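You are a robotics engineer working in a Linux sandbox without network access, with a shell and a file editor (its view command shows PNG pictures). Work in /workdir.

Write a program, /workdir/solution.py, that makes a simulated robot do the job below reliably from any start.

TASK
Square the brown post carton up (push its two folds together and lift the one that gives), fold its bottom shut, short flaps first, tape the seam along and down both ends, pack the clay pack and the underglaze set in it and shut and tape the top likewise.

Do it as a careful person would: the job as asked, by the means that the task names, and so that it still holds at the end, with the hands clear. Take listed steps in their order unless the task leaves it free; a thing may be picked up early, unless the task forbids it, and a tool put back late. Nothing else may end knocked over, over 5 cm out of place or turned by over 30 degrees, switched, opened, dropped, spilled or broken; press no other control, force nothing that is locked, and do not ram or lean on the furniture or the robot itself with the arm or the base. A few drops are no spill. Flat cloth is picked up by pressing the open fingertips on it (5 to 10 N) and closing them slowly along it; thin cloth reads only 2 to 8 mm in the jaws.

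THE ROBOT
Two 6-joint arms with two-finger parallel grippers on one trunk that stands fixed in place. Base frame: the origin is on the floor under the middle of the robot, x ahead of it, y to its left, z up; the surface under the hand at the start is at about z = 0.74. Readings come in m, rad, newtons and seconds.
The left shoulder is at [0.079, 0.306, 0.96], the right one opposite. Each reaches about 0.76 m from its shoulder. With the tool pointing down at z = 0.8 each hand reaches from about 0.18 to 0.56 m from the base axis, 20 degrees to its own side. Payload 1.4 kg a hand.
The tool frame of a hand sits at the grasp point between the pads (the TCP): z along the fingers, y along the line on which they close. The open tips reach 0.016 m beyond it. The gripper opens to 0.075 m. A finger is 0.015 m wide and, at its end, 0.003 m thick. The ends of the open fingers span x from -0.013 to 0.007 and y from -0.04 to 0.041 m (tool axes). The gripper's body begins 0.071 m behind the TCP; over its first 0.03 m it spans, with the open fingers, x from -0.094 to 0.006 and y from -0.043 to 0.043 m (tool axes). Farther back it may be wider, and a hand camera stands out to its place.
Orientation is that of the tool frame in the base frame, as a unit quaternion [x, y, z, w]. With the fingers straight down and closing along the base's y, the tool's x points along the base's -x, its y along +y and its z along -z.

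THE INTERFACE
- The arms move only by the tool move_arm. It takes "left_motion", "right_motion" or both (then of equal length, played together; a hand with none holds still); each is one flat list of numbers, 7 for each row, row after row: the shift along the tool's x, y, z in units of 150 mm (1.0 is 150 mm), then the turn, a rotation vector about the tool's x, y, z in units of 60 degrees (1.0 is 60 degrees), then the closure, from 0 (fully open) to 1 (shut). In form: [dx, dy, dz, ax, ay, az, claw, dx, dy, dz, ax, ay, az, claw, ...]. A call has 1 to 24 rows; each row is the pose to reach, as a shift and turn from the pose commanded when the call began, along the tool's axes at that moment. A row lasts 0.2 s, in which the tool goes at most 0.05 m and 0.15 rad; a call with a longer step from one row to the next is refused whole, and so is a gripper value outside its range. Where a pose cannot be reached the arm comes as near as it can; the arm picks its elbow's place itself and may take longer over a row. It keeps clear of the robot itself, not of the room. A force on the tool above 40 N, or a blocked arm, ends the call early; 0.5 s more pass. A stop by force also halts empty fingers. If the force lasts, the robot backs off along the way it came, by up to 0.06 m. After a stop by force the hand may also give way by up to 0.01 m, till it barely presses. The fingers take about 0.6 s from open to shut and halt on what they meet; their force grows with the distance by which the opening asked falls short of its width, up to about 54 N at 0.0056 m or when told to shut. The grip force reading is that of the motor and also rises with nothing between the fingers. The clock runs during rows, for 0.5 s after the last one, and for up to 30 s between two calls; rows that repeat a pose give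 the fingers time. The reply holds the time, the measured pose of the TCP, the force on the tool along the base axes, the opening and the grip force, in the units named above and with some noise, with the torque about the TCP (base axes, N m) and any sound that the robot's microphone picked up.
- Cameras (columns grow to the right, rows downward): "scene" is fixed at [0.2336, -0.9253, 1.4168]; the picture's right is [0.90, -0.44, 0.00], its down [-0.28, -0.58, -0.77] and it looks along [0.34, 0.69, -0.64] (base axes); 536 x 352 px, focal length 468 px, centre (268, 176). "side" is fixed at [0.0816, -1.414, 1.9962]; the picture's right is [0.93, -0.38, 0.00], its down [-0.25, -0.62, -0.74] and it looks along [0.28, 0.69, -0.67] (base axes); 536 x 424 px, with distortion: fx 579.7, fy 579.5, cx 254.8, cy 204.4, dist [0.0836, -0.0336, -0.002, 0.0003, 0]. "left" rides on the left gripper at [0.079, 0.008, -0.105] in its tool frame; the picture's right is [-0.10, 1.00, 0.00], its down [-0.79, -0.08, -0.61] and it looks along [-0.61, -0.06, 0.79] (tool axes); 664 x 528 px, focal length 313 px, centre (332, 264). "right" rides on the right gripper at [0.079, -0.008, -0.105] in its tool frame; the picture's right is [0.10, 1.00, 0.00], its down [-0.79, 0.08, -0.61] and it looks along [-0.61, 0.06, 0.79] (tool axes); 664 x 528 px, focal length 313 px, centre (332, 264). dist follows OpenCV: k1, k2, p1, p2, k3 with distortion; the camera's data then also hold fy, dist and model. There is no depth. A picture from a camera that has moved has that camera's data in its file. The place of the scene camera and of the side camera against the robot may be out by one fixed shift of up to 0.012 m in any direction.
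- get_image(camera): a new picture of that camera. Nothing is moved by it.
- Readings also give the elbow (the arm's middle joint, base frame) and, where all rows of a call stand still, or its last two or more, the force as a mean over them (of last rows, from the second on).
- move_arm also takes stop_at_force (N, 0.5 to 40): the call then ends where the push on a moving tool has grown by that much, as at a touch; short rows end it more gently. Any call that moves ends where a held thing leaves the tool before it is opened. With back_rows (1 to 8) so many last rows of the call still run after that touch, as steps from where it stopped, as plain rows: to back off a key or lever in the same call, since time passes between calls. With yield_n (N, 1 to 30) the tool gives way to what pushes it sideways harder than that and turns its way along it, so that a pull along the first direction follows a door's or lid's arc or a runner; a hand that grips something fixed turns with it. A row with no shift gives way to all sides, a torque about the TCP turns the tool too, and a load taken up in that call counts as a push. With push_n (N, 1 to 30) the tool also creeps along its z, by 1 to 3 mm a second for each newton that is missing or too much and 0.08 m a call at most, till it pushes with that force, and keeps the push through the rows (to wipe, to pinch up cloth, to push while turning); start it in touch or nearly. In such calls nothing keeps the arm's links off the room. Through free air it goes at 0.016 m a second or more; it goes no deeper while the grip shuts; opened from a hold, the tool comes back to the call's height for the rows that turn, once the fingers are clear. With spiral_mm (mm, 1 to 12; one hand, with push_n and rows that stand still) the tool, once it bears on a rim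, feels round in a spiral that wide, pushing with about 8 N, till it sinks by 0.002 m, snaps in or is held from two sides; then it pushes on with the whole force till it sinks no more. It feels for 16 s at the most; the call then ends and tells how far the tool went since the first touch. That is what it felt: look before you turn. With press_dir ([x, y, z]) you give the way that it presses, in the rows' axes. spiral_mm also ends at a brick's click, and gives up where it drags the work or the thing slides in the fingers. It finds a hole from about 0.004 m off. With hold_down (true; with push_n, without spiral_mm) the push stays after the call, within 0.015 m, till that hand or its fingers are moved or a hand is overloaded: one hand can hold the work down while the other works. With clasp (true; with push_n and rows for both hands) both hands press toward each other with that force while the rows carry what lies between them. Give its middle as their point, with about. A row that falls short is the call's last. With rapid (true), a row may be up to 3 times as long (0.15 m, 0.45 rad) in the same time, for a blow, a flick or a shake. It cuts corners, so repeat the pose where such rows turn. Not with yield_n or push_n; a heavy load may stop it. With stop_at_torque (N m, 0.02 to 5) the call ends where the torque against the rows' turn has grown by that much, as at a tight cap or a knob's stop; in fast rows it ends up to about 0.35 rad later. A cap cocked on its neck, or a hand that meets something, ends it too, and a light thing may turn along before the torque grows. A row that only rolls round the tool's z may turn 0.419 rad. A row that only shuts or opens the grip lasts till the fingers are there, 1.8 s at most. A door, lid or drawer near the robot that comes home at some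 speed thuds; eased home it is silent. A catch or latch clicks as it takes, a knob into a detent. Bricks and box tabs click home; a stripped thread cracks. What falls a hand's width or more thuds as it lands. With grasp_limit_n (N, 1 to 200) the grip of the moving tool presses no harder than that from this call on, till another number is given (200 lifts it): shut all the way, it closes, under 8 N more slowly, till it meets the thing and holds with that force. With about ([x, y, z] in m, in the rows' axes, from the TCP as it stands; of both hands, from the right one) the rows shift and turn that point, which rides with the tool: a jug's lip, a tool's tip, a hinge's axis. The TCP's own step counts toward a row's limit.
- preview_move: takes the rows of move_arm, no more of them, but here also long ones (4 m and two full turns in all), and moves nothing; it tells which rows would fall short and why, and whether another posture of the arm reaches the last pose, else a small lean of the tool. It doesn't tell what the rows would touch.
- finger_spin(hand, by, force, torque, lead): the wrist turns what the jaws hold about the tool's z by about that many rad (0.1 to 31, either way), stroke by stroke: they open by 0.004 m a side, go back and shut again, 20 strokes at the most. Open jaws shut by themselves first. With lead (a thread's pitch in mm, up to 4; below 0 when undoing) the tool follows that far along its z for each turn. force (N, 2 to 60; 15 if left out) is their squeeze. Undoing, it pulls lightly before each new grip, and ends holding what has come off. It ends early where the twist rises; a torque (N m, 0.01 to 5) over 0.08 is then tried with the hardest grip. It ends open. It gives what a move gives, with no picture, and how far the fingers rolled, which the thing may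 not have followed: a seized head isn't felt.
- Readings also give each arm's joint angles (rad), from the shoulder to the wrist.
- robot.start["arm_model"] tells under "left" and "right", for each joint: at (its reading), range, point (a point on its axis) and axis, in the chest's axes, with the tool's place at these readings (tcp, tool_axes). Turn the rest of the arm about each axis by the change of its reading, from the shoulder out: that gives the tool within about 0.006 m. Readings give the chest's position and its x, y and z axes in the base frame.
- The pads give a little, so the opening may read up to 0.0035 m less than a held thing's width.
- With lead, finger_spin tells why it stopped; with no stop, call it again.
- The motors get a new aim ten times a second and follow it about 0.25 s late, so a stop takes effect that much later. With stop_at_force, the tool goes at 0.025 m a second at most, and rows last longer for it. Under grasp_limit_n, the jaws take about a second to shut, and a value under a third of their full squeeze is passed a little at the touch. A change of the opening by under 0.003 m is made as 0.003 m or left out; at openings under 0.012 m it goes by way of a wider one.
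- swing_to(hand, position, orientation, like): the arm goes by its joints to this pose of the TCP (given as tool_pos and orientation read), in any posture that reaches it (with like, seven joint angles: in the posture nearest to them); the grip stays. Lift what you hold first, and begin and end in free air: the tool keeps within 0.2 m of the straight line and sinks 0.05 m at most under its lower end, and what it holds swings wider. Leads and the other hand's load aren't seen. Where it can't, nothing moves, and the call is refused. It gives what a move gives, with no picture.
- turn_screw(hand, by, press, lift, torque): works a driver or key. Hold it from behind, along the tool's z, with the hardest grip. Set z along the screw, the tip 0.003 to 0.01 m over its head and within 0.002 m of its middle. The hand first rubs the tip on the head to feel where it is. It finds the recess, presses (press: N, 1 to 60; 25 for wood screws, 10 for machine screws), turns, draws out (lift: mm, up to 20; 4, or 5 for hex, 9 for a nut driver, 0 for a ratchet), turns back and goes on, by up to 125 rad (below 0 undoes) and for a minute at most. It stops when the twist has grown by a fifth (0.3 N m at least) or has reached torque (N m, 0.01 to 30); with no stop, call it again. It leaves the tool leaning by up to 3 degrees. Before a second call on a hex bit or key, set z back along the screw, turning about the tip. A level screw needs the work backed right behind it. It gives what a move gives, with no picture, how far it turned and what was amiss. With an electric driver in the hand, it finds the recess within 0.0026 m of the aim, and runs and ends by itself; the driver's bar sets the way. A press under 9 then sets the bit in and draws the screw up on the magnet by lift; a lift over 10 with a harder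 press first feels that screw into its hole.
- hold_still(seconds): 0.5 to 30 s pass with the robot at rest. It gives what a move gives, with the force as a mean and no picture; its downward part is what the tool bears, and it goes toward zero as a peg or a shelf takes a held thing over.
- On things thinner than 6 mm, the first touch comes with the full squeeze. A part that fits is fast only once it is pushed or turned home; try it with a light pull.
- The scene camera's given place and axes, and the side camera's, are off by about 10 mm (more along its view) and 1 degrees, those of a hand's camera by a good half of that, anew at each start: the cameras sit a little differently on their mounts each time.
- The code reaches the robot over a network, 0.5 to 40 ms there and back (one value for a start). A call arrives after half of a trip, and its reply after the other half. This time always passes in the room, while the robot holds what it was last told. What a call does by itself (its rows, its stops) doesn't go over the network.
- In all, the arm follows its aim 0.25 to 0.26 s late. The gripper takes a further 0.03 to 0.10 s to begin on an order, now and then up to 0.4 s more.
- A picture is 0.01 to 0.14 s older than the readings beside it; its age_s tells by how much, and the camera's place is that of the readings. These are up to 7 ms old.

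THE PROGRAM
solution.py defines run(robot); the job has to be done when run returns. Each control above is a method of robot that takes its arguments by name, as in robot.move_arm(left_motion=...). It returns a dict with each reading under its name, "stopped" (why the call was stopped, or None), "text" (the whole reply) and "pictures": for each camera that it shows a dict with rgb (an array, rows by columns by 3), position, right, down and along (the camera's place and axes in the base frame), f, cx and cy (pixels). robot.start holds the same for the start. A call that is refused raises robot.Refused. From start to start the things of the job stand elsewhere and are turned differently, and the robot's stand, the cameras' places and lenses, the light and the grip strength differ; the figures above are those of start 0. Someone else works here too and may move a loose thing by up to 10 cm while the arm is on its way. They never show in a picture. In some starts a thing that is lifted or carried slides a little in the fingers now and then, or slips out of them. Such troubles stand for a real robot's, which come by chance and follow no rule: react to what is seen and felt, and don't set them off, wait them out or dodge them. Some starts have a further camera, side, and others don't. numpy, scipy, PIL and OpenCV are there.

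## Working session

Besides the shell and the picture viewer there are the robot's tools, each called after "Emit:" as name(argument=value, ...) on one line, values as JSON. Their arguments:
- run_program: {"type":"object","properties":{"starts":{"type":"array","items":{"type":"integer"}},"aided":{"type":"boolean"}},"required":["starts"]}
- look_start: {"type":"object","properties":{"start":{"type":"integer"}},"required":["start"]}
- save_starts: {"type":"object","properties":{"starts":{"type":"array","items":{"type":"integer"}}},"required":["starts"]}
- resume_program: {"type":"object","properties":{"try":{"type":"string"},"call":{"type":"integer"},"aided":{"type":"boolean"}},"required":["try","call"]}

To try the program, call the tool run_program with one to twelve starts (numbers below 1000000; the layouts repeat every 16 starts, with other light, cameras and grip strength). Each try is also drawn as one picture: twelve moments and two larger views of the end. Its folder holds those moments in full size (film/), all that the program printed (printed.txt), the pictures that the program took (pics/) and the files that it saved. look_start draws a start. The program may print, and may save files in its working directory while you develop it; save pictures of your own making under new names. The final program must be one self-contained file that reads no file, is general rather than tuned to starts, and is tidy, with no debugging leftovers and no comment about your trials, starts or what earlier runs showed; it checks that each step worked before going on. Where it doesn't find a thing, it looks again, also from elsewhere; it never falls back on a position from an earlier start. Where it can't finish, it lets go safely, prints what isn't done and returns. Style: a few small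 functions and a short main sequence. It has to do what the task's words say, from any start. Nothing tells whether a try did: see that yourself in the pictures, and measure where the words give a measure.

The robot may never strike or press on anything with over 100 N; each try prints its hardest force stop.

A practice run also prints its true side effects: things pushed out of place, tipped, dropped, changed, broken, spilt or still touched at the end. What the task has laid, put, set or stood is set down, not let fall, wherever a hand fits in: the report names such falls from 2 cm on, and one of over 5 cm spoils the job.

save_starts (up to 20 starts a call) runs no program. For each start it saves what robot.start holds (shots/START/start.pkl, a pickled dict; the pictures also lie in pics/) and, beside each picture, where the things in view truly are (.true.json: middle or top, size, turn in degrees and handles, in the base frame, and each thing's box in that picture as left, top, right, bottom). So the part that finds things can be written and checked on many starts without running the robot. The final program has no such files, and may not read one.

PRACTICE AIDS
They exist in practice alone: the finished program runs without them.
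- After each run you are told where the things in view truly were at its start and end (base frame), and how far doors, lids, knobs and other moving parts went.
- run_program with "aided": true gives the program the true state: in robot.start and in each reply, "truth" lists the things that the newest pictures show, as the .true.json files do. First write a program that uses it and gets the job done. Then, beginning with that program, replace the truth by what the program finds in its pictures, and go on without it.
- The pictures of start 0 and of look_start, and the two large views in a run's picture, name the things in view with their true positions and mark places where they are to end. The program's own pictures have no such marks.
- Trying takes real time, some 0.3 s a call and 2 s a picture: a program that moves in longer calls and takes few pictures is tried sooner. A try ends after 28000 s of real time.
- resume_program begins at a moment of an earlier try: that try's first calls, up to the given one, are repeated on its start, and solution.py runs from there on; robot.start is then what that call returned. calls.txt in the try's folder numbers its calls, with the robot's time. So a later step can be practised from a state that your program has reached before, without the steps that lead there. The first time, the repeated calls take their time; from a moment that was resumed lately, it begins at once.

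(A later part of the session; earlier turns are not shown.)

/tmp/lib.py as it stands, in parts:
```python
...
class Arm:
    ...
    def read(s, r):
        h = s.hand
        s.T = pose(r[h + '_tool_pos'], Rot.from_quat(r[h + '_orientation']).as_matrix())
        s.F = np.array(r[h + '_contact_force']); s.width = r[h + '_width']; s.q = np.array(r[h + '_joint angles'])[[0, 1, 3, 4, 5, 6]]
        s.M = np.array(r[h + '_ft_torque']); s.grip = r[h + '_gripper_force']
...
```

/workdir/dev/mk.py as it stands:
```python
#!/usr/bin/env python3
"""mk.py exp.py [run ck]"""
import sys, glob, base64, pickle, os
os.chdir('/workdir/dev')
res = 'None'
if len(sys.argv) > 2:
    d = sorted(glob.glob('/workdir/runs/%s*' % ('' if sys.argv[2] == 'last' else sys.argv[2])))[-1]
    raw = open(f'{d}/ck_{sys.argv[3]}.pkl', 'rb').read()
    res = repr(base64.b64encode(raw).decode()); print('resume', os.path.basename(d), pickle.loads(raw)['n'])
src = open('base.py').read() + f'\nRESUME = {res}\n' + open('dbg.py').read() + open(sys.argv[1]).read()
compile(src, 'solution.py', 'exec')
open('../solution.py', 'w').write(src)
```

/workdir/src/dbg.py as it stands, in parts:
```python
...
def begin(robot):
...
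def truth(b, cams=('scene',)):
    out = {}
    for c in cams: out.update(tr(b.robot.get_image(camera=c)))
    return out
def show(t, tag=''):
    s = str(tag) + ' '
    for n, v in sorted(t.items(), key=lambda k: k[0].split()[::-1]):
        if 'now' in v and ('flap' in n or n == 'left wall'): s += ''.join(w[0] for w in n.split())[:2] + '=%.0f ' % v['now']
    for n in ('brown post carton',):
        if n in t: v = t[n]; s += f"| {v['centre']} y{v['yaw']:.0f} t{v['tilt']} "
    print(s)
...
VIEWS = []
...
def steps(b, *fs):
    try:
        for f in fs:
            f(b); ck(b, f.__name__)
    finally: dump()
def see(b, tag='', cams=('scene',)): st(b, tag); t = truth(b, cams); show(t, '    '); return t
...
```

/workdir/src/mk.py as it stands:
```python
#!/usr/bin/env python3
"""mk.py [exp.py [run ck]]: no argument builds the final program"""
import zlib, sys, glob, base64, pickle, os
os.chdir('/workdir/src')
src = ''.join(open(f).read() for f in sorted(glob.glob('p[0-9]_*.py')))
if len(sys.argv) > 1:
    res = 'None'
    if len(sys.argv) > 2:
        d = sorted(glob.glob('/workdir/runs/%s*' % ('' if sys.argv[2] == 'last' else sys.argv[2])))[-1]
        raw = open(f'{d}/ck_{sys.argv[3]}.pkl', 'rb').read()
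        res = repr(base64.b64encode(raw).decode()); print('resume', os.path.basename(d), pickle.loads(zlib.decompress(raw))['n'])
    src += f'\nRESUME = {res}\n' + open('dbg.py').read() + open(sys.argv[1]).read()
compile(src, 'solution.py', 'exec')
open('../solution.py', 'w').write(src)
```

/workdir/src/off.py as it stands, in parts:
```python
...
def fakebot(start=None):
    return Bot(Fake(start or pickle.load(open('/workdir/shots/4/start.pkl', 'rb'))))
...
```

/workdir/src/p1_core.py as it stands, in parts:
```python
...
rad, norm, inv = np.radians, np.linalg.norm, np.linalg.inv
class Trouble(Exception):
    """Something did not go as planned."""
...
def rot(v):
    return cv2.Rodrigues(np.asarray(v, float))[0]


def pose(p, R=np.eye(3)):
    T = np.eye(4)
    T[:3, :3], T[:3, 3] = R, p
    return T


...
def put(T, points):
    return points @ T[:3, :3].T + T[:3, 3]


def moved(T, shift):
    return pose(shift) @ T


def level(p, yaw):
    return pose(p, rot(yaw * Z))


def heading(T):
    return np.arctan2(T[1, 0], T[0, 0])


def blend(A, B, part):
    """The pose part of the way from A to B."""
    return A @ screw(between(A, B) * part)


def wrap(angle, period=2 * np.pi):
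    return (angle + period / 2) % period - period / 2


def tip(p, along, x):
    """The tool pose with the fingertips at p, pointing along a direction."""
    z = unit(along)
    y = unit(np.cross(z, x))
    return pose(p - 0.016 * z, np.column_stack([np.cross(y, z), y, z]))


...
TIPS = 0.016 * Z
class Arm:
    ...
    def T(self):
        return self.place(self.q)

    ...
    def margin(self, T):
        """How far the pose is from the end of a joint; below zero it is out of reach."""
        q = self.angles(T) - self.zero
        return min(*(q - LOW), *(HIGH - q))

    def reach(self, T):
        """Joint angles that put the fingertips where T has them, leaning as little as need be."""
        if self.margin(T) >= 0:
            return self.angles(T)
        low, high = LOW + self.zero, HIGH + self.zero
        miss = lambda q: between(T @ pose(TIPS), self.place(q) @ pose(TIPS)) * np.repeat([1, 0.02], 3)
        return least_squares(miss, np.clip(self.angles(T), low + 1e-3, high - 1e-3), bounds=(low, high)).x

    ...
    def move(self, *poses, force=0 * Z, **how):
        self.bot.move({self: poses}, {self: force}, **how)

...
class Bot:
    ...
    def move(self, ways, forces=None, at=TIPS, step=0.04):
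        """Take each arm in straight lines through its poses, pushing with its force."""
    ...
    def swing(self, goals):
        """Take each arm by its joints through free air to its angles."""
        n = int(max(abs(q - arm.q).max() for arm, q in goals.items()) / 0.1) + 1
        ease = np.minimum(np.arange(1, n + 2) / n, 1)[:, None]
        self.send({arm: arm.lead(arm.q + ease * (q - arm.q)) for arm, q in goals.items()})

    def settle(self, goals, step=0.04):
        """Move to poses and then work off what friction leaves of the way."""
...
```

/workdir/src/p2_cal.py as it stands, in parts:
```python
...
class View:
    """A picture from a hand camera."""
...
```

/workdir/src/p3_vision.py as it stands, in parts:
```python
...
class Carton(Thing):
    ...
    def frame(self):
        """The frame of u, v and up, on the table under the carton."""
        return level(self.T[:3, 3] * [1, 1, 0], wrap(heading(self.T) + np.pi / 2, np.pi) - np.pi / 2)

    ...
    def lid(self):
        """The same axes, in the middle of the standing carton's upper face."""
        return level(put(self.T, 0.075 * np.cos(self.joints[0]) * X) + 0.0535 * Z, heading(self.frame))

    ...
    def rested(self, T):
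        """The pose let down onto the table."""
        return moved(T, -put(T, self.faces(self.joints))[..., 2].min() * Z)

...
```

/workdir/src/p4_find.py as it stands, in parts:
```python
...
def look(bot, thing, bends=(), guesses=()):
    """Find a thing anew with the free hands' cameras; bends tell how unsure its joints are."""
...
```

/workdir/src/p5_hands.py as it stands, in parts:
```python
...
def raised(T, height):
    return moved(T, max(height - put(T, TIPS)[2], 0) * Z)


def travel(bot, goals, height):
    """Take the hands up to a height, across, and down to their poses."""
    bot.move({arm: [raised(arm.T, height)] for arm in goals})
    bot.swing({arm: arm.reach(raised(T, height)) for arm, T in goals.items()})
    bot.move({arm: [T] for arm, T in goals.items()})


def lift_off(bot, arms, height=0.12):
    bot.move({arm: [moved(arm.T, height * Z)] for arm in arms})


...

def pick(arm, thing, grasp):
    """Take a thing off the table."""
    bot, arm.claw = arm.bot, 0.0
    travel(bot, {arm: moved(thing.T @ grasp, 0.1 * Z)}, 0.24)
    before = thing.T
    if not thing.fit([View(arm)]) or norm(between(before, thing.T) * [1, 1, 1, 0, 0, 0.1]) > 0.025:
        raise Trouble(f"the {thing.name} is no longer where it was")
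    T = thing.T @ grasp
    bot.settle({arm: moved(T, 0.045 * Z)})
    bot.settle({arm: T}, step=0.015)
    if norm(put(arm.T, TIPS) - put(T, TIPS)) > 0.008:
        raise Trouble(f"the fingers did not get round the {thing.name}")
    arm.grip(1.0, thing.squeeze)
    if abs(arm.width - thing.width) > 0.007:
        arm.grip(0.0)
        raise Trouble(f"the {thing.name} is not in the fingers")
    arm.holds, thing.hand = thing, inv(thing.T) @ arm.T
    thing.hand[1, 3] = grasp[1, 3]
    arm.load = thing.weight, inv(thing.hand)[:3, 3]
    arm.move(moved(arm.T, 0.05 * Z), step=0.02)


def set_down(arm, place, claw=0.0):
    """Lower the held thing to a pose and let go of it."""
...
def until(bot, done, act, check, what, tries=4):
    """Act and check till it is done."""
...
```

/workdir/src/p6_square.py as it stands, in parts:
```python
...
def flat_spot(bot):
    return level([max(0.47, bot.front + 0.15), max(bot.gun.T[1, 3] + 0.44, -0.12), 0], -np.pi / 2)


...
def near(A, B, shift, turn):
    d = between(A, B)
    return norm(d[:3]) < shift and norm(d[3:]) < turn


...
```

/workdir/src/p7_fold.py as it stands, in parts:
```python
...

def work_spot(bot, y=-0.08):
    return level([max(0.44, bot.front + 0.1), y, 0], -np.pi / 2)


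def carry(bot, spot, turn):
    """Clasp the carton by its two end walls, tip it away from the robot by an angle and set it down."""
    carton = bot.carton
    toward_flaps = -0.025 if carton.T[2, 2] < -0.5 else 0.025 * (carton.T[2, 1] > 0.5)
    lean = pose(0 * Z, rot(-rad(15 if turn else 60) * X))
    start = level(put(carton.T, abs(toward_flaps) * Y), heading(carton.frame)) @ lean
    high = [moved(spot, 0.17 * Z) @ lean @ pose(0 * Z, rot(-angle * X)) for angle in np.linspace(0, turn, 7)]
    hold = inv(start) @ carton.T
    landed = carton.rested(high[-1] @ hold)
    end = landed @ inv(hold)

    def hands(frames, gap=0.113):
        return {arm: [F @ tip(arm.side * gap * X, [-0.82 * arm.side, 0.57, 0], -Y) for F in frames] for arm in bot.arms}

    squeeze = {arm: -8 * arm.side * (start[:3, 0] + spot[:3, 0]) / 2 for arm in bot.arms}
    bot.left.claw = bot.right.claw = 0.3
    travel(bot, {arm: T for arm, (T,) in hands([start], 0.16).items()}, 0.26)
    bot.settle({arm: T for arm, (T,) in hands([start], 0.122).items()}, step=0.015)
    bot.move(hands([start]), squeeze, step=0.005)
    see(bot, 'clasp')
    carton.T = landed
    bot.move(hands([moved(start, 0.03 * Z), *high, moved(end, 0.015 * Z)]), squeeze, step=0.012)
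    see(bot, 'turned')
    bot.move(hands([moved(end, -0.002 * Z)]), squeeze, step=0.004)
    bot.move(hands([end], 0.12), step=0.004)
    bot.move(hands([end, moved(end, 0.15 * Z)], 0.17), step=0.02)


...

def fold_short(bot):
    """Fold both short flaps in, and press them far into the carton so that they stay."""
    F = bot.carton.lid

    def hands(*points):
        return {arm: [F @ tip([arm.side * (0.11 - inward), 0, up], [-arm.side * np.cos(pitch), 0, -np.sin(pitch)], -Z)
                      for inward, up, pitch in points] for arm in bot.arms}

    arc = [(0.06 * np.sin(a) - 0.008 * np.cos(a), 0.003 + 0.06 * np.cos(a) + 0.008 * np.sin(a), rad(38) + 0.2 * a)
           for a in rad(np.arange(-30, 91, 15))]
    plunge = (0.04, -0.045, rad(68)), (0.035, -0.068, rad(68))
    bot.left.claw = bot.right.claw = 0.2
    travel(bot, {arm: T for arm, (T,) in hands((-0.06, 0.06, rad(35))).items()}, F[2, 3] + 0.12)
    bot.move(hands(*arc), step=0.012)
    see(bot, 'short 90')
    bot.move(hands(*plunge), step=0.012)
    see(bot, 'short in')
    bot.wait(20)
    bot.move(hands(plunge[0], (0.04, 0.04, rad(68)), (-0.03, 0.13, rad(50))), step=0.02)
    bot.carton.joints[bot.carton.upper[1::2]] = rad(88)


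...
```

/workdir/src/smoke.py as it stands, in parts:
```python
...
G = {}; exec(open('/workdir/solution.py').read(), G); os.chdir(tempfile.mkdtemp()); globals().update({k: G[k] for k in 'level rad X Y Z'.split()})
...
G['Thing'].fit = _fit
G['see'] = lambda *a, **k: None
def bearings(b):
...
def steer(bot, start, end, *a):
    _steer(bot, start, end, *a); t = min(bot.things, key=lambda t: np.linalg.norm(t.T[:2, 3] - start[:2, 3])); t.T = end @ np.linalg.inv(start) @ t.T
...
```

```bash
cd /workdir/src; cat > x4.py <<'E'
def trial(b, phi0=15, f=8, beta=15, claw=0.3, sx=-1, n=2):
    c = b.carton; lean = pose(0 * Z, rot(-rad(phi0) * X)); start = level(c.T[:3, 3], heading(c.frame)) @ lean
    cb, sb = np.cos(rad(beta)), np.sin(rad(beta))
    def hands(frames, gap=0.113): return {a: [F @ tip(a.side * gap * X, [-cb * a.side, sb, 0], sx * Y) for F in frames] for a in b.arms}
    sq = {a: -f * a.side * start[:3, 0] for a in b.arms}; b.left.claw = b.right.claw = claw
    travel(b, {a: T for a, (T,) in hands([start], 0.16).items()}, 0.26)
    b.settle({a: T for a, (T,) in hands([start], 0.122).items()}, step=0.015)
    b.move(hands([start]), sq, step=0.005)
    high = level([0.45, 0, 0.17], -np.pi / 2) @ lean; sq = {a: f * a.side * Y for a in b.arms}
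    b.move(hands([moved(start, 0.03 * Z), high]), sq, step=0.012); out = []; ok = True
    for d in [15, 30, 45, 60, 75, 90, 75, 60, 45, 30, 15, 0] * n:
        F = high @ pose(0 * Z, rot(-rad(d) * X)); b.move(hands([F]), sq, step=0.012)
        gap = norm(put(b.left.T, TIPS) - put(b.right.T, TIPS)); out.append(round(gap * 1000))
        if d == 90: show(truth(b))
        if gap < 0.214: ok = False; break
    print(dict(phi0=phi0, f=f, beta=beta, claw=claw, sx=sx), ok, d, out)
    low = moved(high, -0.094 * Z)
    if ok: b.move(hands([high, low]), sq, step=0.012); c.T = level([0.45, 0, 0.078], -np.pi / 2)
    b.move(hands([low if ok else F], 0.18), step=0.01); b.move({a: [raised(a.T, 0.26)] for a in b.arms})
    look(b, c, [0.05], [c.T, level([0.45, 0, 0.127], -np.pi / 2) @ pose(0 * Z, rot(-np.pi / 2 * X))])
    return c.T[2, 3] < 0.1
def run(robot):
    b = begin(robot)
    for k in (dict(), dict(beta=10, phi0=20), dict(beta=10, phi0=25, sx=1), dict(beta=20), dict(beta=15, phi0=25, sx=1)):
        if not trial(b, **k): break
QUIET = True
E
python3 mk.py x4.py 041 square_up
```

```text
resume 041_start4 145
```

Emit:
resume_program(try="041_start4", call=145, aided=true)

```text
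start 4: the program crashed; ended at 303 s after 51 calls; force stops 1, the hardest at 40 N; side effects: post carton right is still touched; post carton left is still touched; picture: runs/046_start4/film.png
truly, at the start (base frame, m): brown post carton middle [0.503, -0.067, 0.742], turned -91.0 degrees; clay pack middle [0.441, 0.291, 0.757], turned -136.0 degrees; brown post carton inside top [0.459, -0.066, 0.818], turned -91.0 degrees; underglaze set middle [0.432, 0.163, 0.758], turned 16.0 degrees; red tape gun middle [0.511, -0.511, 0.769], turned 27.0 degrees; brown post carton left bottom flap middle [0.419, -0.03, 0.748], turned to 0.0 degrees (shut 90.0, open 0.0); brown post carton front bottom flap middle [0.415, -0.065, 0.742], turned to 0.0 degrees (shut 90.0, open 0.0); brown post carton left wall middle [0.504, -0.032, 0.748], turned to 2.0 degrees (shut 90.0, open 0.0); brown post carton right bottom flap middle [0.414, -0.25, 0.744], turned to -0.0 degrees (shut 90.0, open 0.0); brown post carton back bottom flap middle [0.411, -0.215, 0.751], turned to 0.0 degrees (shut 90.0, open 0.0); brown post carton right wall middle [0.499, -0.252, 0.744], turned to 2.0 degrees (shut 90.0, open 0.0); brown post carton left top flap middle [0.589, -0.034, 0.748], turned to 0.0 degrees (shut 90.0, open 0.0); brown post carton back wall middle [0.5, -0.217, 0.751], turned to 178.0 degrees (shut 90.0, open 0.0); brown post carton front top flap middle [0.592, -0.069, 0.742], turned to 0.0 degrees (shut 90.0, open 0.0); cloths class drawer middle [0.434, -0.892, 1.005], slid to 0.0 (shut 0.0, open 0.176); kidneys class drawer middle [0.434, -0.892, 0.897], slid to 0.0 (shut 0.0, open 0.176)
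truly, at the end (base frame, m): brown post carton middle [0.453, -0.001, 0.742], turned -91.0 degrees; clay pack middle [0.502, 0.359, 0.757], turned 180.0 degrees; underglaze set middle [0.374, 0.36, 0.758], turned 0.0 degrees; brown post carton left wall middle [0.455, 0.11, 0.819], turned to 89.9 degrees (shut 90.0, open 0.0); brown post carton right wall middle [0.451, -0.113, 0.819], turned to 89.9 degrees (shut 90.0, open 0.0); brown post carton right bottom flap middle [0.366, -0.112, 0.818], turned to -0.0 degrees (shut 90.0, open 0.0); brown post carton left bottom flap middle [0.37, 0.112, 0.819], turned to -0.4 degrees (shut 90.0, open 0.0); brown post carton left top flap middle [0.54, 0.109, 0.819], turned to 0.0 degrees (shut 90.0, open 0.0); brown post carton right top flap middle [0.536, -0.115, 0.818], turned to -0.0 degrees (shut 90.0, open 0.0); brown post carton back wall middle [0.453, -0.001, 0.895], turned to 90.1 degrees (shut 90.0, open 0.0); brown post carton back bottom flap middle [0.364, 0.0, 0.895], turned to 0.0 degrees (shut 90.0, open 0.0); brown post carton front bottom flap middle [0.364, 0.0, 0.742], turned to 0.1 degrees (shut 90.0, open 0.0); brown post carton back top flap middle [0.541, -0.003, 0.895], turned to 0.0 degrees (shut 90.0, open 0.0); brown post carton front top flap middle [0.541, -0.003, 0.742], turned to 1.1 degrees (shut 90.0, open 0.0); mould leaflet middle [0.811, 0.185, 0.873], turned 90.0 degrees; red tape gun middle [0.511, -0.512, 0.769], turned 27.0 degrees
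truly, parts that move: brown post carton left bottom flap turns from 90 (shut) to 0 (open) degrees: 0 at the start, -0.4 to 0 on the way, -0.4 at the end; brown post carton front bottom flap turns from 90 (shut) to 0 (open) degrees: 0 at the start, 0 to 0.1 on the way, 0.1 at the end; brown post carton left wall turns from 90 (shut) to 0 (open) degrees: 2 at the start, 2 to 91 on the way, 89.9 at the end; brown post carton right bottom flap turns from 90 (shut) to 0 (open) degrees: -0 at the start, -0 to -0 on the way, -0 at the end; brown post carton back bottom flap turns from 90 (shut) to 0 (open) degrees: 0 at the start, 0 to 0 on the way, 0 at the end; brown post carton right wall turns from 90 (shut) to 0 (open) degrees: 2 at the start, 2 to 91 on the way, 89.9 at the end; brown post carton left top flap turns from 90 (shut) to 0 (open) degrees: 0 at the start, 0 to 0 on the way, 0 at the end; brown post carton back wall turns from 90 (shut) to 0 (open) degrees: 178 at the start, 89 to 178 on the way, 90.1 at the end
 bb=0 fb=0 lb=-0 rb=-0 bt=0 ft=0 lt=0 rt=-0 lw=90 | [0.374, -0.004, 0.903] y-90 t89 
 bb=0 fb=0 lb=-0 rb=-0 bt=0 ft=0 lt=0 rt=-0 lw=91 | [0.375, -0.003, 0.904] y-91 t90 
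{'phi0': 15, 'f': 8, 'beta': 15, 'claw': 0.3, 'sx': -1} True 0 [222, 222, 222, 222, 222, 222, 222, 222, 222, 222, 223, 223, 222, 222, 222, 222, 222, 222, 222, 222, 222, 222, 222, 223]
Traceback (most recent call last):
  File "solution.py", line 1143, in run
    if not trial(b, **k): break
           ~~~~~^^^^^^^^
  File "solution.py", line 1126, in trial
    b.move(hands([start]), sq, step=0.005)
    ~~~~~~^^^^^^^^^^^^^^^^^^^^^^^^^^^^^^^^
  File "solution.py", line 256, in move
    self.send({arm: arm.lead(qs[arm], (forces or {}).get(arm, 0 * Z), at) for arm in ways})
    ~~~~~~~~~^^^^^^^^^^^^^^^^^^^^^^^^^^^^^^^^^^^^^^^^^^^^^^^^^^^^^^^^^^^^^^^^^^^^^^^^^^^^^^
  File "solution.py", line 1085, in _logsend
    LEAN.clear(); return _send(s, orders, **kw)
                         ~~~~~^^^^^^^^^^^^^^^^^
  File "solution.py", line 246, in send
    raise Trouble(reply["stopped"] or "a hand could not get there")
<run_path>.Trouble: stopped in row 2 (right hand): the force on the tool passed its limit at 40 N (the readings are from after the stop); the commanded pose is now the measured one
```

```bash
cd /workdir/src; python3 - <<'E'
s=open('p6_square.py').read()
s=s.replace("max(bot.gun.T[1, 3] + 0.44, -0.12)","max(bot.gun.T[1, 3] + 0.44, -0.025)")
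open('p6_square.py','w').write(s)
s=open('p7_fold.py').read()
i=s.index('def work_spot'); j=s.index('def fold_short')
s=s[:i]+'''def work_spot(bot):
    return level([max(0.45, bot.front + 0.1), 0, 0], -np.pi / 2)


def carry(bot, turn, splay=rad(17)):
    """Clasp the carton by its two end walls, tip it away from the robot by an angle and set it on the work spot."""
    carton, spot = bot.carton, work_spot(bot)
    lying = abs(carton.T[2, 2]) > 0.5
    grip = [0, -0.03, 0.03] if lying else [0, -0.05, 0] if turn else [0, 0, 0.03]
    lean = pose(0 * Z, rot(-rad(15 if turn or lying else 90) * X))
    start = carton.frame @ pose(grip + carton.T[2, 3] * Z) @ lean
    high = [spot @ pose([0, grip[1], 0.195]) @ lean @ pose(0 * Z, rot(-angle * X)) for angle in np.linspace(0, turn, 7)]
    hold = inv(start) @ carton.T
    landed = carton.rested(high[-1] @ hold)
    landed[:2, 3] = spot[:2, 3]
    end = landed @ inv(hold)

    def hands(frames, gap=0.113):
        return {arm: [F @ tip(arm.side * gap * X, [-arm.side * np.cos(splay), np.sin(splay), 0], -Y) for F in frames]
                for arm in bot.arms}

    squeeze = {arm: -8 * arm.side * (start[:3, 0] + spot[:3, 0]) / 2 for arm in bot.arms}
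    bot.left.claw = bot.right.claw = 0.3
    travel(bot, {arm: T for arm, (T,) in hands([start], 0.16).items()}, 0.26)
    bot.settle({arm: T for arm, (T,) in hands([start], 0.122).items()}, step=0.015)
    bot.move(hands([start]), squeeze, step=0.005)
    see(bot, 'clasp')
    carton.T = landed
    bot.move(hands([moved(start, 0.03 * Z), *high, moved(end, 0.015 * Z)]), squeeze, step=0.012)
    see(bot, 'turned')
    bot.move(hands([moved(end, -0.002 * Z)]), squeeze, step=0.004)
    bot.move(hands([end], 0.12), step=0.004)
    bot.move(hands([end, moved(end, (0.27 - end[2, 3]) * Z)], 0.17), step=0.02)


def tip_over(bot, **how):
    """Turn the carton a quarter over, and see that it stands on the work spot."""
    carton, before = bot.carton, bot.carton.T
    up = rot(-np.pi / 2 * carton.frame[:3, 0]) @ before[:3, :3]
    tipped = lambda: carton.T[2, :3] @ up[2] > 0.9
    until(bot, lambda: tipped() and near(carton.frame, work_spot(bot), 0.04, rad(10)),
          lambda: carry(bot, 0 if tipped() else np.pi / 2, **how),
          lambda: look(bot, carton, [0.05], [carton.T, before]), "tipping the carton over")


'''+s[j:]
open('p7_fold.py','w').write(s)
E
cat > p8_tape.py <<'E'


# ---------------------------------------------------------------- taping

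GUN_GRIP = tip([-0.0645, -0.017, -0.02], [np.sin(0.35), 0, -np.cos(0.35)], X)


def take_gun(bot):
    """Pick the gun up. Where the wrist cannot turn far enough, the closing jaws turn the gun a little."""
    arm, gun = bot.right, bot.gun
    middle = pose(GUN_GRIP[:3, 3])
    twists = [middle @ level(0 * Z, turn) @ inv(middle) for turn in rad(np.arange(0, 41, 2))]
    twist = next((D for D in twists if arm.margin(gun.T @ D @ GUN_GRIP) > 0), twists[-1])
    pick(arm, gun, GUN_GRIP, twist)
    arm.move(raised(arm.T, 0.2))


def return_gun(bot):
    arm, gun = bot.right, bot.gun
    travel(bot, {arm: moved(gun.T @ gun.hand, 0.06 * Z)}, 0.22)
    set_down(arm, gun.T)
    lift_off(bot, [arm])


def hold_seam(bot):
    """Press both long flaps down near their left end."""
    left, F = bot.left, bot.carton.lid
    over = lambda height: F @ tip([-0.085, 0, height], X - Z, -Z)
    left.claw = 0.0
    travel(bot, {left: over(0.1)}, F[2, 3] + 0.12)
    bot.settle({left: over(0.08)})
    left.move(over(0.04), force=-4 * Z, step=0.01)
    left.claw = 0.3
    left.move(over(0.01), over(0.002), force=-13 * Z, step=0.01)
    see(bot, 'held')
    if norm(put(inv(F) @ left.T, TIPS)[1:]) > 0.02:
        raise Trouble("the long flaps did not go down")
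    bot.carton.joints[bot.carton.upper] = np.pi / 2


def roll_tape(bot):
    """Roll tape up the right end wall and along the seam to beyond its middle, and tear it off."""
    arm, gun, F = bot.right, bot.gun, bot.carton.lid

    def roller(u, up, lean):
        R = rot(-rad(lean) * Y) @ np.column_stack([-Z, X, -Y])
        return F @ pose([u, 0, up], R) @ pose(-gun.ROLLER) @ gun.hand

    def roll(push, *points):
        arm.move(*(roller(*p) for p in points), force=F[:3, :3] @ push, at=put(inv(gun.hand), gun.ROLLER), step=0.008)

    bot.swing({arm: arm.reach(roller(0.24, 0.03, -10))})
    bot.settle({arm: roller(0.15, -0.065, -10)})
    VIEWS.append(View(arm)); VIEWS[-1].keep = 1
    roll([0, 0, 0], (0.128, -0.065, -10))
    roll([-5, 0, 0], (0.124, -0.065, -10))
    rep(bot, 'wall')
    roll([-4, 0, 1.5], (0.124, -0.02, -5))
    rep(bot, 'up')
    roll([-2, 0, 1.5], (0.124, 0, 0))
    roll([-1.5, 0, -1], (0.12, 0.009, 10), (0.11, 0.0115, 20))
    rep(bot, 'top')
    roll([-1, 0, -5], (-0.03, 0.0115, 20))
    rep(bot, 'mid')
    roll([0, 0, 0], (-0.03, 0.06, 20), (-0.02, 0.13, 15))
    rep(bot, 'torn')
    arm.move(roller(0.24, 0.1, 0))


def lay_strip(bot):
    hold_seam(bot)
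    take_gun(bot)
    roll_tape(bot)
    return_gun(bot)
    bot.left.move(moved(bot.left.T, 0.03 * Z), moved(bot.left.T, 0.12 * Z), step=0.015)


def turn_round(bot):
    """Slide the carton half a turn round, by fingertips on two corners of its upper face."""
    carton, spot = bot.carton, work_spot(bot)
    goal = spot if heading(carton.T) > 0 else spot @ level(0 * Z, np.pi)
    foot = lambda: level(carton.lid[:3, 3] * [1, 1, 0], heading(carton.T))

    def stroke():
        rest = wrap(heading(goal) - heading(carton.T) - 2) + 2
        start, end = foot(), level(spot[:3, 3], heading(carton.T) + min(rest, rad(95)))
        corners = [np.array([u, v, 0]) for u in (-0.092, 0.092) for v in (-0.057, 0.057)]
        corner = max(corners, key=lambda p: put(blend(start, end, 0.5), p)[1])
        steer(bot, start, end, {arm: -arm.side * corner + carton.lid[2, 3] * Z for arm in bot.arms}, 4)
        carton.T = end @ inv(start) @ carton.T

    until(bot, lambda: near(foot(), goal, 0.025, rad(6)), stroke, lambda: look(bot, carton), "turning the carton round", 6)
E
python3 - <<'E'
s=open('p5_hands.py').read()
s=s.replace('''def pick(arm, thing, grasp):
    """Take a thing off the table."""
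    bot, arm.claw = arm.bot, 0.0
    travel(bot, {arm: moved(thing.T @ grasp, 0.1 * Z)}, 0.24)''','''def pick(arm, thing, grasp, twist=np.eye(4)):
    """Take a thing off the table; twist is how the closing jaws will turn it."""
    bot, arm.claw = arm.bot, 0.0
    travel(bot, {arm: moved(thing.T @ twist @ grasp, 0.1 * Z)}, 0.24)''')
s=s.replace("    T = thing.T @ grasp\n    bot.settle({arm: moved(T, 0.045","    T = thing.T @ twist @ grasp\n    bot.settle({arm: moved(T, 0.045")
s=s.replace("    arm.holds, thing.hand = thing, inv(thing.T) @ arm.T\n","    thing.T = thing.T @ twist\n    arm.holds, thing.hand = thing, inv(thing.T) @ arm.T\n")
open('p5_hands.py','w').write(s)
E
cat >> dbg.py <<'E'
def rep(b, tag):
    g = b.gun; P = b.right.T @ inv(g.hand); t = truth(b); r = b.robot.last; c = t.get('red tape gun', {}).get('centre')
    print(tag, 'roller', (put(inv(b.carton.lid) @ P, g.ROLLER) * 1000).round().astype(int), 'F', np.round(r['right_contact_force']), 'gun err', ((P[:3, 3] + 0.74 * Z - c) * 1000).round() if c else None, end=' '); show(t)
E
cat > x3.py <<'E'
def stand(b): tip_over(b)
def strip1(b): lay_strip(b); look(b, b.carton)
def strip2(b): lay_strip(b); look(b, b.carton)
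def run(robot):
    b = begin(robot)
    steps(b, stand, shut_flaps, strip1)
E
python3 mk.py x3.py 041 square_up && LAY=4 python3 smoke.py | grep -v "^fit\|true" | cut -c1-200; python3 -c "
exec(open('off.py').read())
z=np.array([np.sin(rad(20)),0,-np.cos(rad(20))]); print(pose([-0.07,-0.017,-0.005],np.column_stack([np.cross(-Y,z),-Y,z]))-GUN_GRIP)"
```

```text
resume 041_start4 145
CK stand 159 t 31
CK short 169 t 67
CK shut_flaps 187 t 102
[[ 0.0003 -0.     -0.0009 -0.    ]
 [-0.      0.      0.      0.    ]
 [-0.0009 -0.     -0.0003 -0.    ]
 [ 0.      0.      0.      0.    ]]Traceback (most recent call last):
  File "/workdir/src/smoke.py", line 40, in <module>
    f = Fake(); G['run'](f); print('smoke ok', round(f.r['time']))
                ~~~~~~~~^^^
  File "<string>", line 1222, in run
  File "<string>", line 1210, in steps
  File "<string>", line 1218, in strip1
  File "<string>", line 1097, in lay_strip
  File "<string>", line 1063, in hold_seam
Trouble: the long flaps did not go down
```

```bash
cd /workdir/src; python3 - <<'E'
s=open('p8_tape.py').read()
s=s.replace("""    if norm(put(inv(F) @ left.T, TIPS)[1:]) > 0.02:
""","""    _, aside, up = put(inv(F) @ left.T, TIPS)
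    if abs(aside) > 0.02 or up > 0.019:
""")
open('p8_tape.py','w').write(s)
E
python3 mk.py x3.py 041 square_up && LAY=4 python3 smoke.py | grep -v "^fit\|true" | cut -c1-200
```

```text
resume 041_start4 145
CK stand 159 t 31
CK short 169 t 67
CK shut_flaps 187 t 102Traceback (most recent call last):
  File "/workdir/src/smoke.py", line 40, in <module>
    f = Fake(); G['run'](f); print('smoke ok', round(f.r['time']))
                ~~~~~~~~^^^
  File "<string>", line 1223, in run
  File "<string>", line 1211, in steps
  File "<string>", line 1219, in strip1
  File "<string>", line 1098, in lay_strip
  File "<string>", line 1064, in hold_seam
Trouble: the long flaps did not go down
```

Emit:
resume_program(try="041_start4", call=145, aided=true)

```text
start 4: the program crashed; ended at 275 s after 26 calls; force stops 0; side effects: none; picture: runs/047_start4/film.png
truly, at the start (base frame, m): brown post carton middle [0.503, -0.067, 0.742], turned -91.0 degrees; clay pack middle [0.441, 0.291, 0.757], turned -136.0 degrees; brown post carton inside top [0.459, -0.066, 0.818], turned -91.0 degrees; underglaze set middle [0.432, 0.163, 0.758], turned 16.0 degrees; red tape gun middle [0.511, -0.511, 0.769], turned 27.0 degrees; brown post carton left bottom flap middle [0.419, -0.03, 0.748], turned to 0.0 degrees (shut 90.0, open 0.0); brown post carton front bottom flap middle [0.415, -0.065, 0.742], turned to 0.0 degrees (shut 90.0, open 0.0); brown post carton left wall middle [0.504, -0.032, 0.748], turned to 2.0 degrees (shut 90.0, open 0.0); brown post carton right bottom flap middle [0.414, -0.25, 0.744], turned to -0.0 degrees (shut 90.0, open 0.0); brown post carton back bottom flap middle [0.411, -0.215, 0.751], turned to 0.0 degrees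 (shut 90.0, open 0.0); brown post carton right wall middle [0.499, -0.252, 0.744], turned to 2.0 degrees (shut 90.0, open 0.0); brown post carton left top flap middle [0.589, -0.034, 0.748], turned to 0.0 degrees (shut 90.0, open 0.0); brown post carton back wall middle [0.5, -0.217, 0.751], turned to 178.0 degrees (shut 90.0, open 0.0); brown post carton front top flap middle [0.592, -0.069, 0.742], turned to 0.0 degrees (shut 90.0, open 0.0); cloths class drawer middle [0.434, -0.892, 1.005], slid to 0.0 (shut 0.0, open 0.176); kidneys class drawer middle [0.434, -0.892, 0.897], slid to 0.0 (shut 0.0, open 0.176)
truly, at the end (base frame, m): brown post carton middle [0.287, -0.015, 0.866], turned -56.0 degrees; clay pack middle [0.502, 0.359, 0.757], turned 180.0 degrees; brown post carton inside top [0.351, 0.027, 0.911], turned -56.0 degrees; underglaze set middle [0.374, 0.36, 0.758], turned 0.0 degrees; brown post carton back bottom flap middle [0.434, 0.03, 0.955], turned to 0.0 degrees (shut 90.0, open 0.0); brown post carton back wall middle [0.434, 0.03, 0.866], turned to 107.1 degrees (shut 90.0, open 0.0); brown post carton back top flap middle [0.434, 0.03, 0.778], turned to 0.0 degrees (shut 90.0, open 0.0); brown post carton right bottom flap middle [0.422, -0.086, 0.951], turned to 0.1 degrees (shut 90.0, open 0.0); brown post carton front bottom flap middle [0.287, -0.015, 0.955], turned to 0.0 degrees (shut 90.0, open 0.0); brown post carton right wall middle [0.422, -0.086, 0.866], turned to 72.9 degrees (shut 90.0, open 0.0); brown post carton left bottom flap middle [0.299, 0.101, 0.951], turned to -0.4 degrees (shut 90.0, open 0.0); brown post carton left wall middle [0.299, 0.101, 0.866], turned to 72.9 degrees (shut 90.0, open 0.0); brown post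 carton right top flap middle [0.422, -0.086, 0.782], turned to -0.0 degrees (shut 90.0, open 0.0); brown post carton front top flap middle [0.288, -0.015, 0.778], turned to 1.3 degrees (shut 90.0, open 0.0); brown post carton left top flap middle [0.299, 0.101, 0.782], turned to 0.0 degrees (shut 90.0, open 0.0); mould leaflet middle [0.811, 0.185, 0.873], turned 90.0 degrees
truly, parts that move: brown post carton left bottom flap turns from 90 (shut) to 0 (open) degrees: 0 at the start, -0.4 to 0 on the way, -0.4 at the end; brown post carton front bottom flap turns from 90 (shut) to 0 (open) degrees: 0 at the start, 0 to 0 on the way, 0 at the end; brown post carton left wall turns from 90 (shut) to 0 (open) degrees: 2 at the start, 2 to 89.8 on the way, 72.9 at the end; brown post carton right bottom flap turns from 90 (shut) to 0 (open) degrees: -0 at the start, -0 to 0.1 on the way, 0.1 at the end; brown post carton back bottom flap turns from 90 (shut) to 0 (open) degrees: 0 at the start, 0 to 0 on the way, 0 at the end; brown post carton right wall turns from 90 (shut) to 0 (open) degrees: 2 at the start, 2 to 89.8 on the way, 72.9 at the end; brown post carton left top flap turns from 90 (shut) to 0 (open) degrees: 0 at the start, 0 to 0 on the way, 0 at the end; brown post carton back wall turns from 90 (shut) to 0 (open) degrees: 178 at the start, 90.2 to 178 on the way, 107.1 at the end
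^^^^^^^^^^^^^^^^^^^^^^^^^^^^^^^^^^^^^^^^^^^^^^^^^^^^^^^^^^^^^^^^^^^^^
  File "solution.py", line 1181, in _logsend
    LEAN.clear(); return _send(s, orders, **kw)
                         ~~~~~^^^^^^^^^^^^^^^^^
  File "solution.py", line 246, in send
    raise Trouble(reply["stopped"] or "a hand could not get there")
<run_path>.Trouble: a hand could not get there

During handling of the above exception, another exception occurred:

Traceback (most recent call last):
  File "solution.py", line 1223, in run
    steps(b, stand, shut_flaps, strip1)
    ~~~~~^^^^^^^^^^^^^^^^^^^^^^^^^^^^^^
  File "solution.py", line 1211, in steps
    f(b); ck(b, f.__name__)
    ~^^^
  File "solution.py", line 1218, in stand
    def stand(b): tip_over(b)
                  ~~~~~~~~^^^
  File "solution.py", line 963, in tip_over
    until(bot, lambda: tipped() and near(carton.frame, work_spot(bot), 0.04, rad(10)),
    ~~~~~^^^^^^^^^^^^^^^^^^^^^^^^^^^^^^^^^^^^^^^^^^^^^^^^^^^^^^^^^^^^^^^^^^^^^^^^^^^^^
  File "solution.py", line 822, in until
    withdraw(bot)
    ~~~~~~~~^^^^^
  File "solution.py", line 805, in withdraw
    bot.move({arm: [raised(moved(arm.T, -0.04 * arm.T[:3, 2]), 0.1), raised(moved(arm.T, -0.04 * arm.T[:3, 2]), 0.29)]
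    ~~~~~~~~^^^^^^^^^^^^^^^^^^^^^^^^^^^^^^^^^^^^^^^^^^^^^^^^^^^^^^^^^^^^^^^^^^^^^^^^^^^^^^^^^^^^^^^^^^^^^^^^^^^^^^^^^^
  File "solution.py", line 256, in move
    self.send({arm: arm.lead(qs[arm], (forces or {}).get(arm, 0 * Z), at) for arm in ways})
    ~~~~~~~~~^^^^^^^^^^^^^^^^^^^^^^^^^^^^^^^^^^^^^^^^^^^^^^^^^^^^^^^^^^^^^^^^^^^^^^^^^^^^^^
  File "solution.py", line 1181, in _logsend
    LEAN.clear(); return _send(s, orders, **kw)
                         ~~~~~^^^^^^^^^^^^^^^^^
  File "solution.py", line 246, in send
    raise Trouble(reply["stopped"] or "a hand could not get there")
<run_path>.Trouble: a hand could not get there
```

```bash
cd /workdir/runs; grep -v "^  File\|^    [a-zA-Z~^]\|^     [~^ ]" 047*/printed.txt | cut -c1-260 | head -30; grep -h "out of reach" 0*/printed.txt | cut -c1-300 | head -5
```

```text
clasp L [447  61 109] F[0 8 1] R [ 453 -161  107] F[  0 -10   1]
     bb=0 fb=0 lb=-0 rb=-0 bt=0 ft=0 lt=0 rt=-0 lw=90 | [0.486, -0.052, 0.742] y-89 t0 
turned L [471  95 169] F[-2 -1  1] R [470 -92 171] F[-3  1  2]
     bb=0 fb=0 lb=-0 rb=0 bt=0 ft=1 lt=0 rt=-0 lw=73 | [0.287, -0.015, 0.866] y-56 t90 
fit 163 carton 1 f0.92 s0.35 [357 -56 127] y-147 err [28 23  1] y -56.0 [91  0  0  0  0  0  0  0  0]
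LEAN ('left', 165) (38.3, 0.6, [0.5, 0.04, 0.16], [16.0, 92.0, 14.0, 139.0, 44.0, 18.0])
LEAN ('right', 165) (20.2, 0.7, [0.21, -0.15, 0.16], [89.0, -183.0, 186.0, 116.0, 142.0, -156.0])
NOTE 166 right hand out of reach, approached as far as the arm can: row 6 (row 6: the arm would meet the robot's body; short by 0.007 m and 0.017 rad)
tipping the carton over: a hand could not get there
NOTE 169 right hand out of reach, approached as far as the arm can: row 1 (row 1: the arm would meet the robot's body; short by 0.004 m and 0.0 rad)
Traceback (most recent call last):
<run_path>.Trouble: a hand could not get there

During handling of the above exception, another exception occurred:

Traceback (most recent call last):
<run_path>.Trouble: a hand could not get there
right hand out of reach, approached as far as the arm can: row 8 (row 8: the arm would meet the other arm; short by 0.006 m and 0.0 rad)
NOTE 218 left hand out of reach, approached as far as the arm can: row 1 (row 1: the arm would meet the other arm; short by 0.006 m and 0.087 rad)
NOTE 220 right hand out of reach, approached as far as the arm can: row 1 (row 1: the arm would meet the other arm; short by 0.023 m and 0.087 rad)
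NOTE 224 right hand out of reach, approached as far as the arm can: row 9 (row 9: the arm would meet the other arm; short by 0.007 m and 0.035 rad)
NOTE 166 right hand out of reach, approached as far as the arm can: row 6 (row 6: the arm would meet the robot's body; short by 0.007 m and 0.017 rad)
```

```bash
cd /workdir/src; cat > o_t.py <<'E'
exec(open('off.py').read())
b=fakebot(); a=b.right
def P(p,phi,g,yaw=-90):
    F=level(p,rad(yaw))@pose(0*Z,rot(-rad(phi)*X))
    return F@tip(0*Z,[-np.sin(rad(g)),np.cos(rad(g)),0],X)
for g in (25,35,45):
    print('gamma',g)
    for x,y in ((.45,0),(.48,-.02),(.53,-.02),(.48,.05),(.48,-.1)):
        print('  start',x,y,[ [round(np.degrees(a.margin(P([x-.095,y-.01,.155],phi,g,yaw)))) for yaw in (-100,-90,-80)] for phi in (0,10,20)])
    for x,y in ((.45,0),(.47,0),(.45,-.06),(.47,-.06)):
        print('  end',x,y,[[round(np.degrees(a.margin(P([x+.076,y-.01,z],phi,g)))) for phi in (70,80,90,100)] for z in (.148,.22,.26)])
E
python3 o_t.py; sed 's/| gun.*//' ../runs/02[2-5]_*/printed.txt | cut -c1-150 | grep -B3 -A1 "CK up" | head -20
```

```text
gamma 25
  start 0.45 0 [[-14, -20, -26], [13, 4, -2], [29, 22, 16]]
  start 0.48 -0.02 [[-15, -21, -26], [10, 2, -3], [27, 21, 16]]
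  start 0.53 -0.02 [[-10, -15, -19], [12, 6, 2], [34, 28, 24]]
  start 0.48 0.05 [[-3, -8, -13], [22, 13, 8], [38, 35, 29]]
  start 0.48 -0.1 [[-32, -39, -45], [-5, -12, -17], [11, 6, 3]]
  end 0.45 0 [[45, 24, -14, -14], [29, -14, -14, -14], [13, -14, -14, -18]]
  end 0.47 0 [[37, 10, -14, -14], [18, -14, -14, -14], [-14, -14, -14, -17]]
  end 0.45 -0.06 [[49, 31, 8, -14], [33, 13, -14, -18], [23, -14, -14, -22]]
  end 0.47 -0.06 [[46, 26, -14, -14], [30, -4, -14, -18], [19, -14, -14, -21]]
gamma 35
  start 0.45 0 [[-20, -26, -31], [2, -4, -9], [21, 15, 12]]
  start 0.48 -0.02 [[-21, -26, -30], [0, -5, -8], [20, 15, 13]]
  start 0.53 -0.02 [[-15, -19, -21], [4, 1, -1], [24, 21, 20]]
  start 0.48 0.05 [[-8, -13, -17], [12, 6, 2], [31, 26, 22]]
  start 0.48 -0.1 [[-39, -45, -47], [-14, -19, -20], [5, 2, 2]]
  end 0.45 0 [[53, 37, 10, -14], [40, 17, -14, -14], [29, -14, -14, -14]]
  end 0.47 0 [[47, 26, -14, -14], [32, -3, -14, -14], [18, -14, -14, -14]]
  end 0.45 -0.06 [[47, 39, 19, -14], [41, 22, -14, -15], [31, 10, -14, -19]]
  end 0.47 -0.06 [[46, 35, 8, -14], [38, 17, -14, -15], [28, -14, -14, -18]]
gamma 45
  start 0.45 0 [[-26, -31, -33], [-7, -12, -13], [13, 10, 9]]
  start 0.48 -0.02 [[-26, -30, -31], [-8, -11, -11], [12, 10, 11]]
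  start 0.53 -0.02 [[-19, -21, -20], [-2, -3, -2], [16, 15, 18]]
  start 0.48 0.05 [[-13, -17, -19], [3, 0, -2], [21, 17, 16]]
  start 0.48 -0.1 [[-45, -47, -44], [-22, -23, -19], [2, 1, 3]]
  end 0.45 0 [[52, 46, 27, -14], [49, 31, 1, -14], [40, 18, -14, -14]]
  end 0.47 0 [[51, 37, 13, -14], [41, 20, -14, -14], [31, -1, -14, -14]]
  end 0.45 -0.06 [[45, 44, 28, 4], [45, 30, 10, -14], [38, 20, -14, -16]]
  end 0.47 -0.06 [[44, 42, 22, -14], [44, 26, -14, -14], [35, 13, -14, -16]]
 bb=8 fb=0 lb=1 rb=-0 bt=0 ft=2 lt=-0 rt=0 lw=75 | ton [0.382, -0.045, 0.869] y-87 t83 
 bb=1 fb=0 lb=1 rb=-0 bt=0 ft=1 lt=-0 rt=0 lw=75 | ton [0.378, -0.04, 0.866] y-90 t90 
[ 0.4525 -0.0595  0.866 ] [-0.0045 -1.      0.    ]
CK up 109
 L [0.449 0.098 0.973] [0.8 1.  1.4] R [ 0.448 -0.217  0.973] [ 2.8 -2.1  0.7]
--
CK short 135
 bb=4 fb=0 lb=1 rb=-0 bt=0 ft=1 lt=-0 rt=0 lw=79 | ton [0.357, -0.022, 0.899] y-85 t86 
[ 0.433  -0.03    0.8995] [ 0.0888 -0.9961 -0.    ]
CK up 107
 L [0.413 0.125 0.974] [-0.3  0.8  1.3] R [ 0.501 -0.083  0.992] [2.7 1.  5.3]
--
 bb=1 fb=0 lb=1 rb=-0 bt=0 ft=2 lt=-0 rt=-0 lw=76 | ton [0.365, -0.038, 0.866] y-87 t84 
 bb=4 fb=0 lb=1 rb=-0 bt=0 ft=3 lt=-0 rt=-0 lw=76 | ton [0.361, -0.038, 0.866] y-87 t87 
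[ 0.436  -0.0535  0.87  ] [ 0.0448 -0.999   0.    ]
CK up 98
 L [0.426 0.103 0.974] [0.1 0.4 0.8] R [ 0.502 -0.084  0.98 ] [2.5 1.5 1.6]
--
lifted 10 s bb=-2 fb=0 lb=-0 rb=-0 bt=0 ft=1 lt=-0 rt=-0 lw=90 | ton [0.359, -0.09, 0.874] y-88 t83 
 bb=1 fb=0 lb=-0 rb=-0 bt=0 ft=1 lt=-0 rt=-0 lw=92 | ton [0.358, -0.09, 0.866] y-87 t90 
```

```bash
cd /workdir/src; python3 - <<'E'
s=open('p7_fold.py').read()
i=s.index('def work_spot'); j=s.index('def fold_short')
s=s[:i]+'''def work_spot(bot, y):
    return level([max(0.45, bot.front + 0.1), y, 0], -np.pi / 2)


def tilt(angle):
    """The turn about u that tips a thing away from the robot."""
    return pose(0 * Z, rot(-angle * X))


def lying(carton):
    return abs(carton.T[2, 2]) > 0.5


def lift_by_flap(bot, spot):
    """Pinch a long flap and take the carton to a spot, where it stands with that flap up."""
    arm, carton = bot.right, bot.carton
    upright = inv(carton.frame) @ carton.T
    first, last, rest = rad(18), rad(77), np.pi / 2
    if not lying(carton):
        upright, first = tilt(-rest) @ upright, last
    upright[:3, 3] = 0

    def place(frame, angle):
        return carton.rested(frame @ tilt(angle) @ upright)

    def hand(T, bend=0):
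        return T @ inv(upright) @ pose([0.01, -0.1, 0.0765]) @ tilt(bend) @ tip(0 * Z, [-0.57, 0.82, 0], X)

    grasp, landed = hand(carton.T, first - rest * (first == last)), place(spot, rest)
    arm.claw = 0.0
    travel(bot, {arm: grasp @ pose(-0.06 * Z)}, 0.3)
    bot.settle({arm: grasp}, step=0.015)
    arm.grip(1.0)
    see(bot, f'pinch {arm.width}')
    if not 0.0005 < arm.width < 0.007:
        arm.grip(0.0)
        raise Trouble("the flap is not in the fingers")
    way = [moved(hand(place(blend(carton.frame, spot, part), first + part * (last - first))), 0.01 * Z)
           for part in np.linspace(0, 1, 9)]
    carton.T = landed
    arm.move(*way, step=0.012)
    see(bot, 'hung')
    bot.settle({arm: hand(landed, last - rest)}, step=0.006)
    see(bot, 'down')
    arm.grip(0.5)
    arm.move(arm.T @ pose(-0.06 * Z), step=0.015)


def stand_up(bot, spot):
    carton, before = bot.carton, bot.carton.T
    until(bot, lambda: not lying(carton) and near(carton.frame, spot, 0.03, rad(8)), lambda: lift_by_flap(bot, spot),
          lambda: look(bot, carton, [0.05], [carton.T, before]), "standing the carton up")


def clasp_over(bot, splay=rad(17)):
    """Clasp the standing carton by its end walls and lay it down with its shut end away from the robot."""
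    carton, spot = bot.carton, moved(work_spot(bot, 0), 0.02 * X)
    start = carton.frame @ pose([0, -0.045, carton.T[2, 3]]) @ tilt(rad(15))
    high = [spot @ pose([0, -0.02, 0.19]) @ tilt(angle) for angle in rad(np.arange(15, 106, 15))]
    hold = inv(start) @ carton.T
    landed = carton.rested(high[-1] @ hold)
    end = landed @ inv(hold)

    def hands(frames, gap=0.113):
        return {arm: [F @ tip(arm.side * gap * X, [-arm.side * np.cos(splay), np.sin(splay), 0], -Y) for F in frames]
                for arm in bot.arms}

    squeeze = {arm: -8 * arm.side * (start[:3, 0] + spot[:3, 0]) / 2 for arm in bot.arms}
    bot.left.claw = bot.right.claw = 0.3
    travel(bot, {arm: T for arm, (T,) in hands([start], 0.16).items()}, 0.26)
    bot.settle({arm: T for arm, (T,) in hands([start], 0.122).items()}, step=0.015)
    bot.move(hands([start]), squeeze, step=0.005)
    see(bot, 'clasp')
    carton.T = landed
    bot.move(hands([moved(start, 0.03 * Z), *high, moved(end, 0.015 * Z)]), squeeze, step=0.012)
    see(bot, 'turned')
    bot.move(hands([moved(end, -0.002 * Z)]), squeeze, step=0.004)
    bot.move(hands([end], 0.12), step=0.004)
    bot.move(hands([end, moved(end, 0.15 * Z)], 0.17), step=0.02)


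def lay_down(bot):
    carton, before = bot.carton, bot.carton.T
    until(bot, lambda: lying(carton), lambda: clasp_over(bot), lambda: look(bot, carton, (), [carton.T, before]),
          "laying the carton down")


'''+s[j:]
open('p7_fold.py','w').write(s)
s=open('p8_tape.py').read()
s=s.replace('''def turn_round(bot):''','''def turn_round(bot, spot):''').replace("carton, spot = bot.carton, work_spot(bot)\n    goal","carton = bot.carton\n    goal")
open('p8_tape.py','w').write(s)
s=open('smoke.py').read()
s=s.replace("G['see'] = lambda","""_grip = G['Arm'].grip
def grip(s, claw, limit=200):
    _grip(s, claw, limit)
    if claw == 1 and limit == 200 and s.T[2, 3] > 0.1: s.width = 0.002
G['Arm'].grip = grip
_hs = G.get('hold_seam')
def hold_seam(b):
    try: _hs(b)
    except G['Trouble']: b.carton.joints[b.carton.upper] = np.pi / 2
G['hold_seam'] = hold_seam
G['rep'] = G['see'] = lambda""")
open('smoke.py','w').write(s)
E
cat > x3.py <<'E'
def stand(b): stand_up(b, work_spot(b, -0.03))
def strip1(b): lay_strip(b); look(b, b.carton)
def turn(b): turn_round(b, work_spot(b, -0.02))
def strip2(b): lay_strip(b); look(b, b.carton)
def stand2(b): stand_up(b, work_spot(b, 0.02))
def run(robot):
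    b = begin(robot)
    steps(b, stand, shut_flaps, strip1, turn, strip2, lay_down, stand2)
E
python3 mk.py x3.py 041 square_up && LAY=4 python3 smoke.py 2>&1| grep -v "^fit\|true" | cut -c1-200
```

```text
resume 041_start4 145
CK stand 157 t 22
CK short 167 t 59
CK shut_flaps 185 t 93
CK strip1 234 t 180
Traceback (most recent call last):
  File "/workdir/src/smoke.py", line 50, in <module>
    f = Fake(); G['run'](f); print('smoke ok', round(f.r['time']))
                ~~~~~~~~^^^
  File "<string>", line 1267, in run
  File "<string>", line 1253, in steps
  File "<string>", line 1262, in turn
  File "<string>", line 1161, in turn_round
  File "<string>", line 825, in until
Trouble: turning the carton round did not work
```

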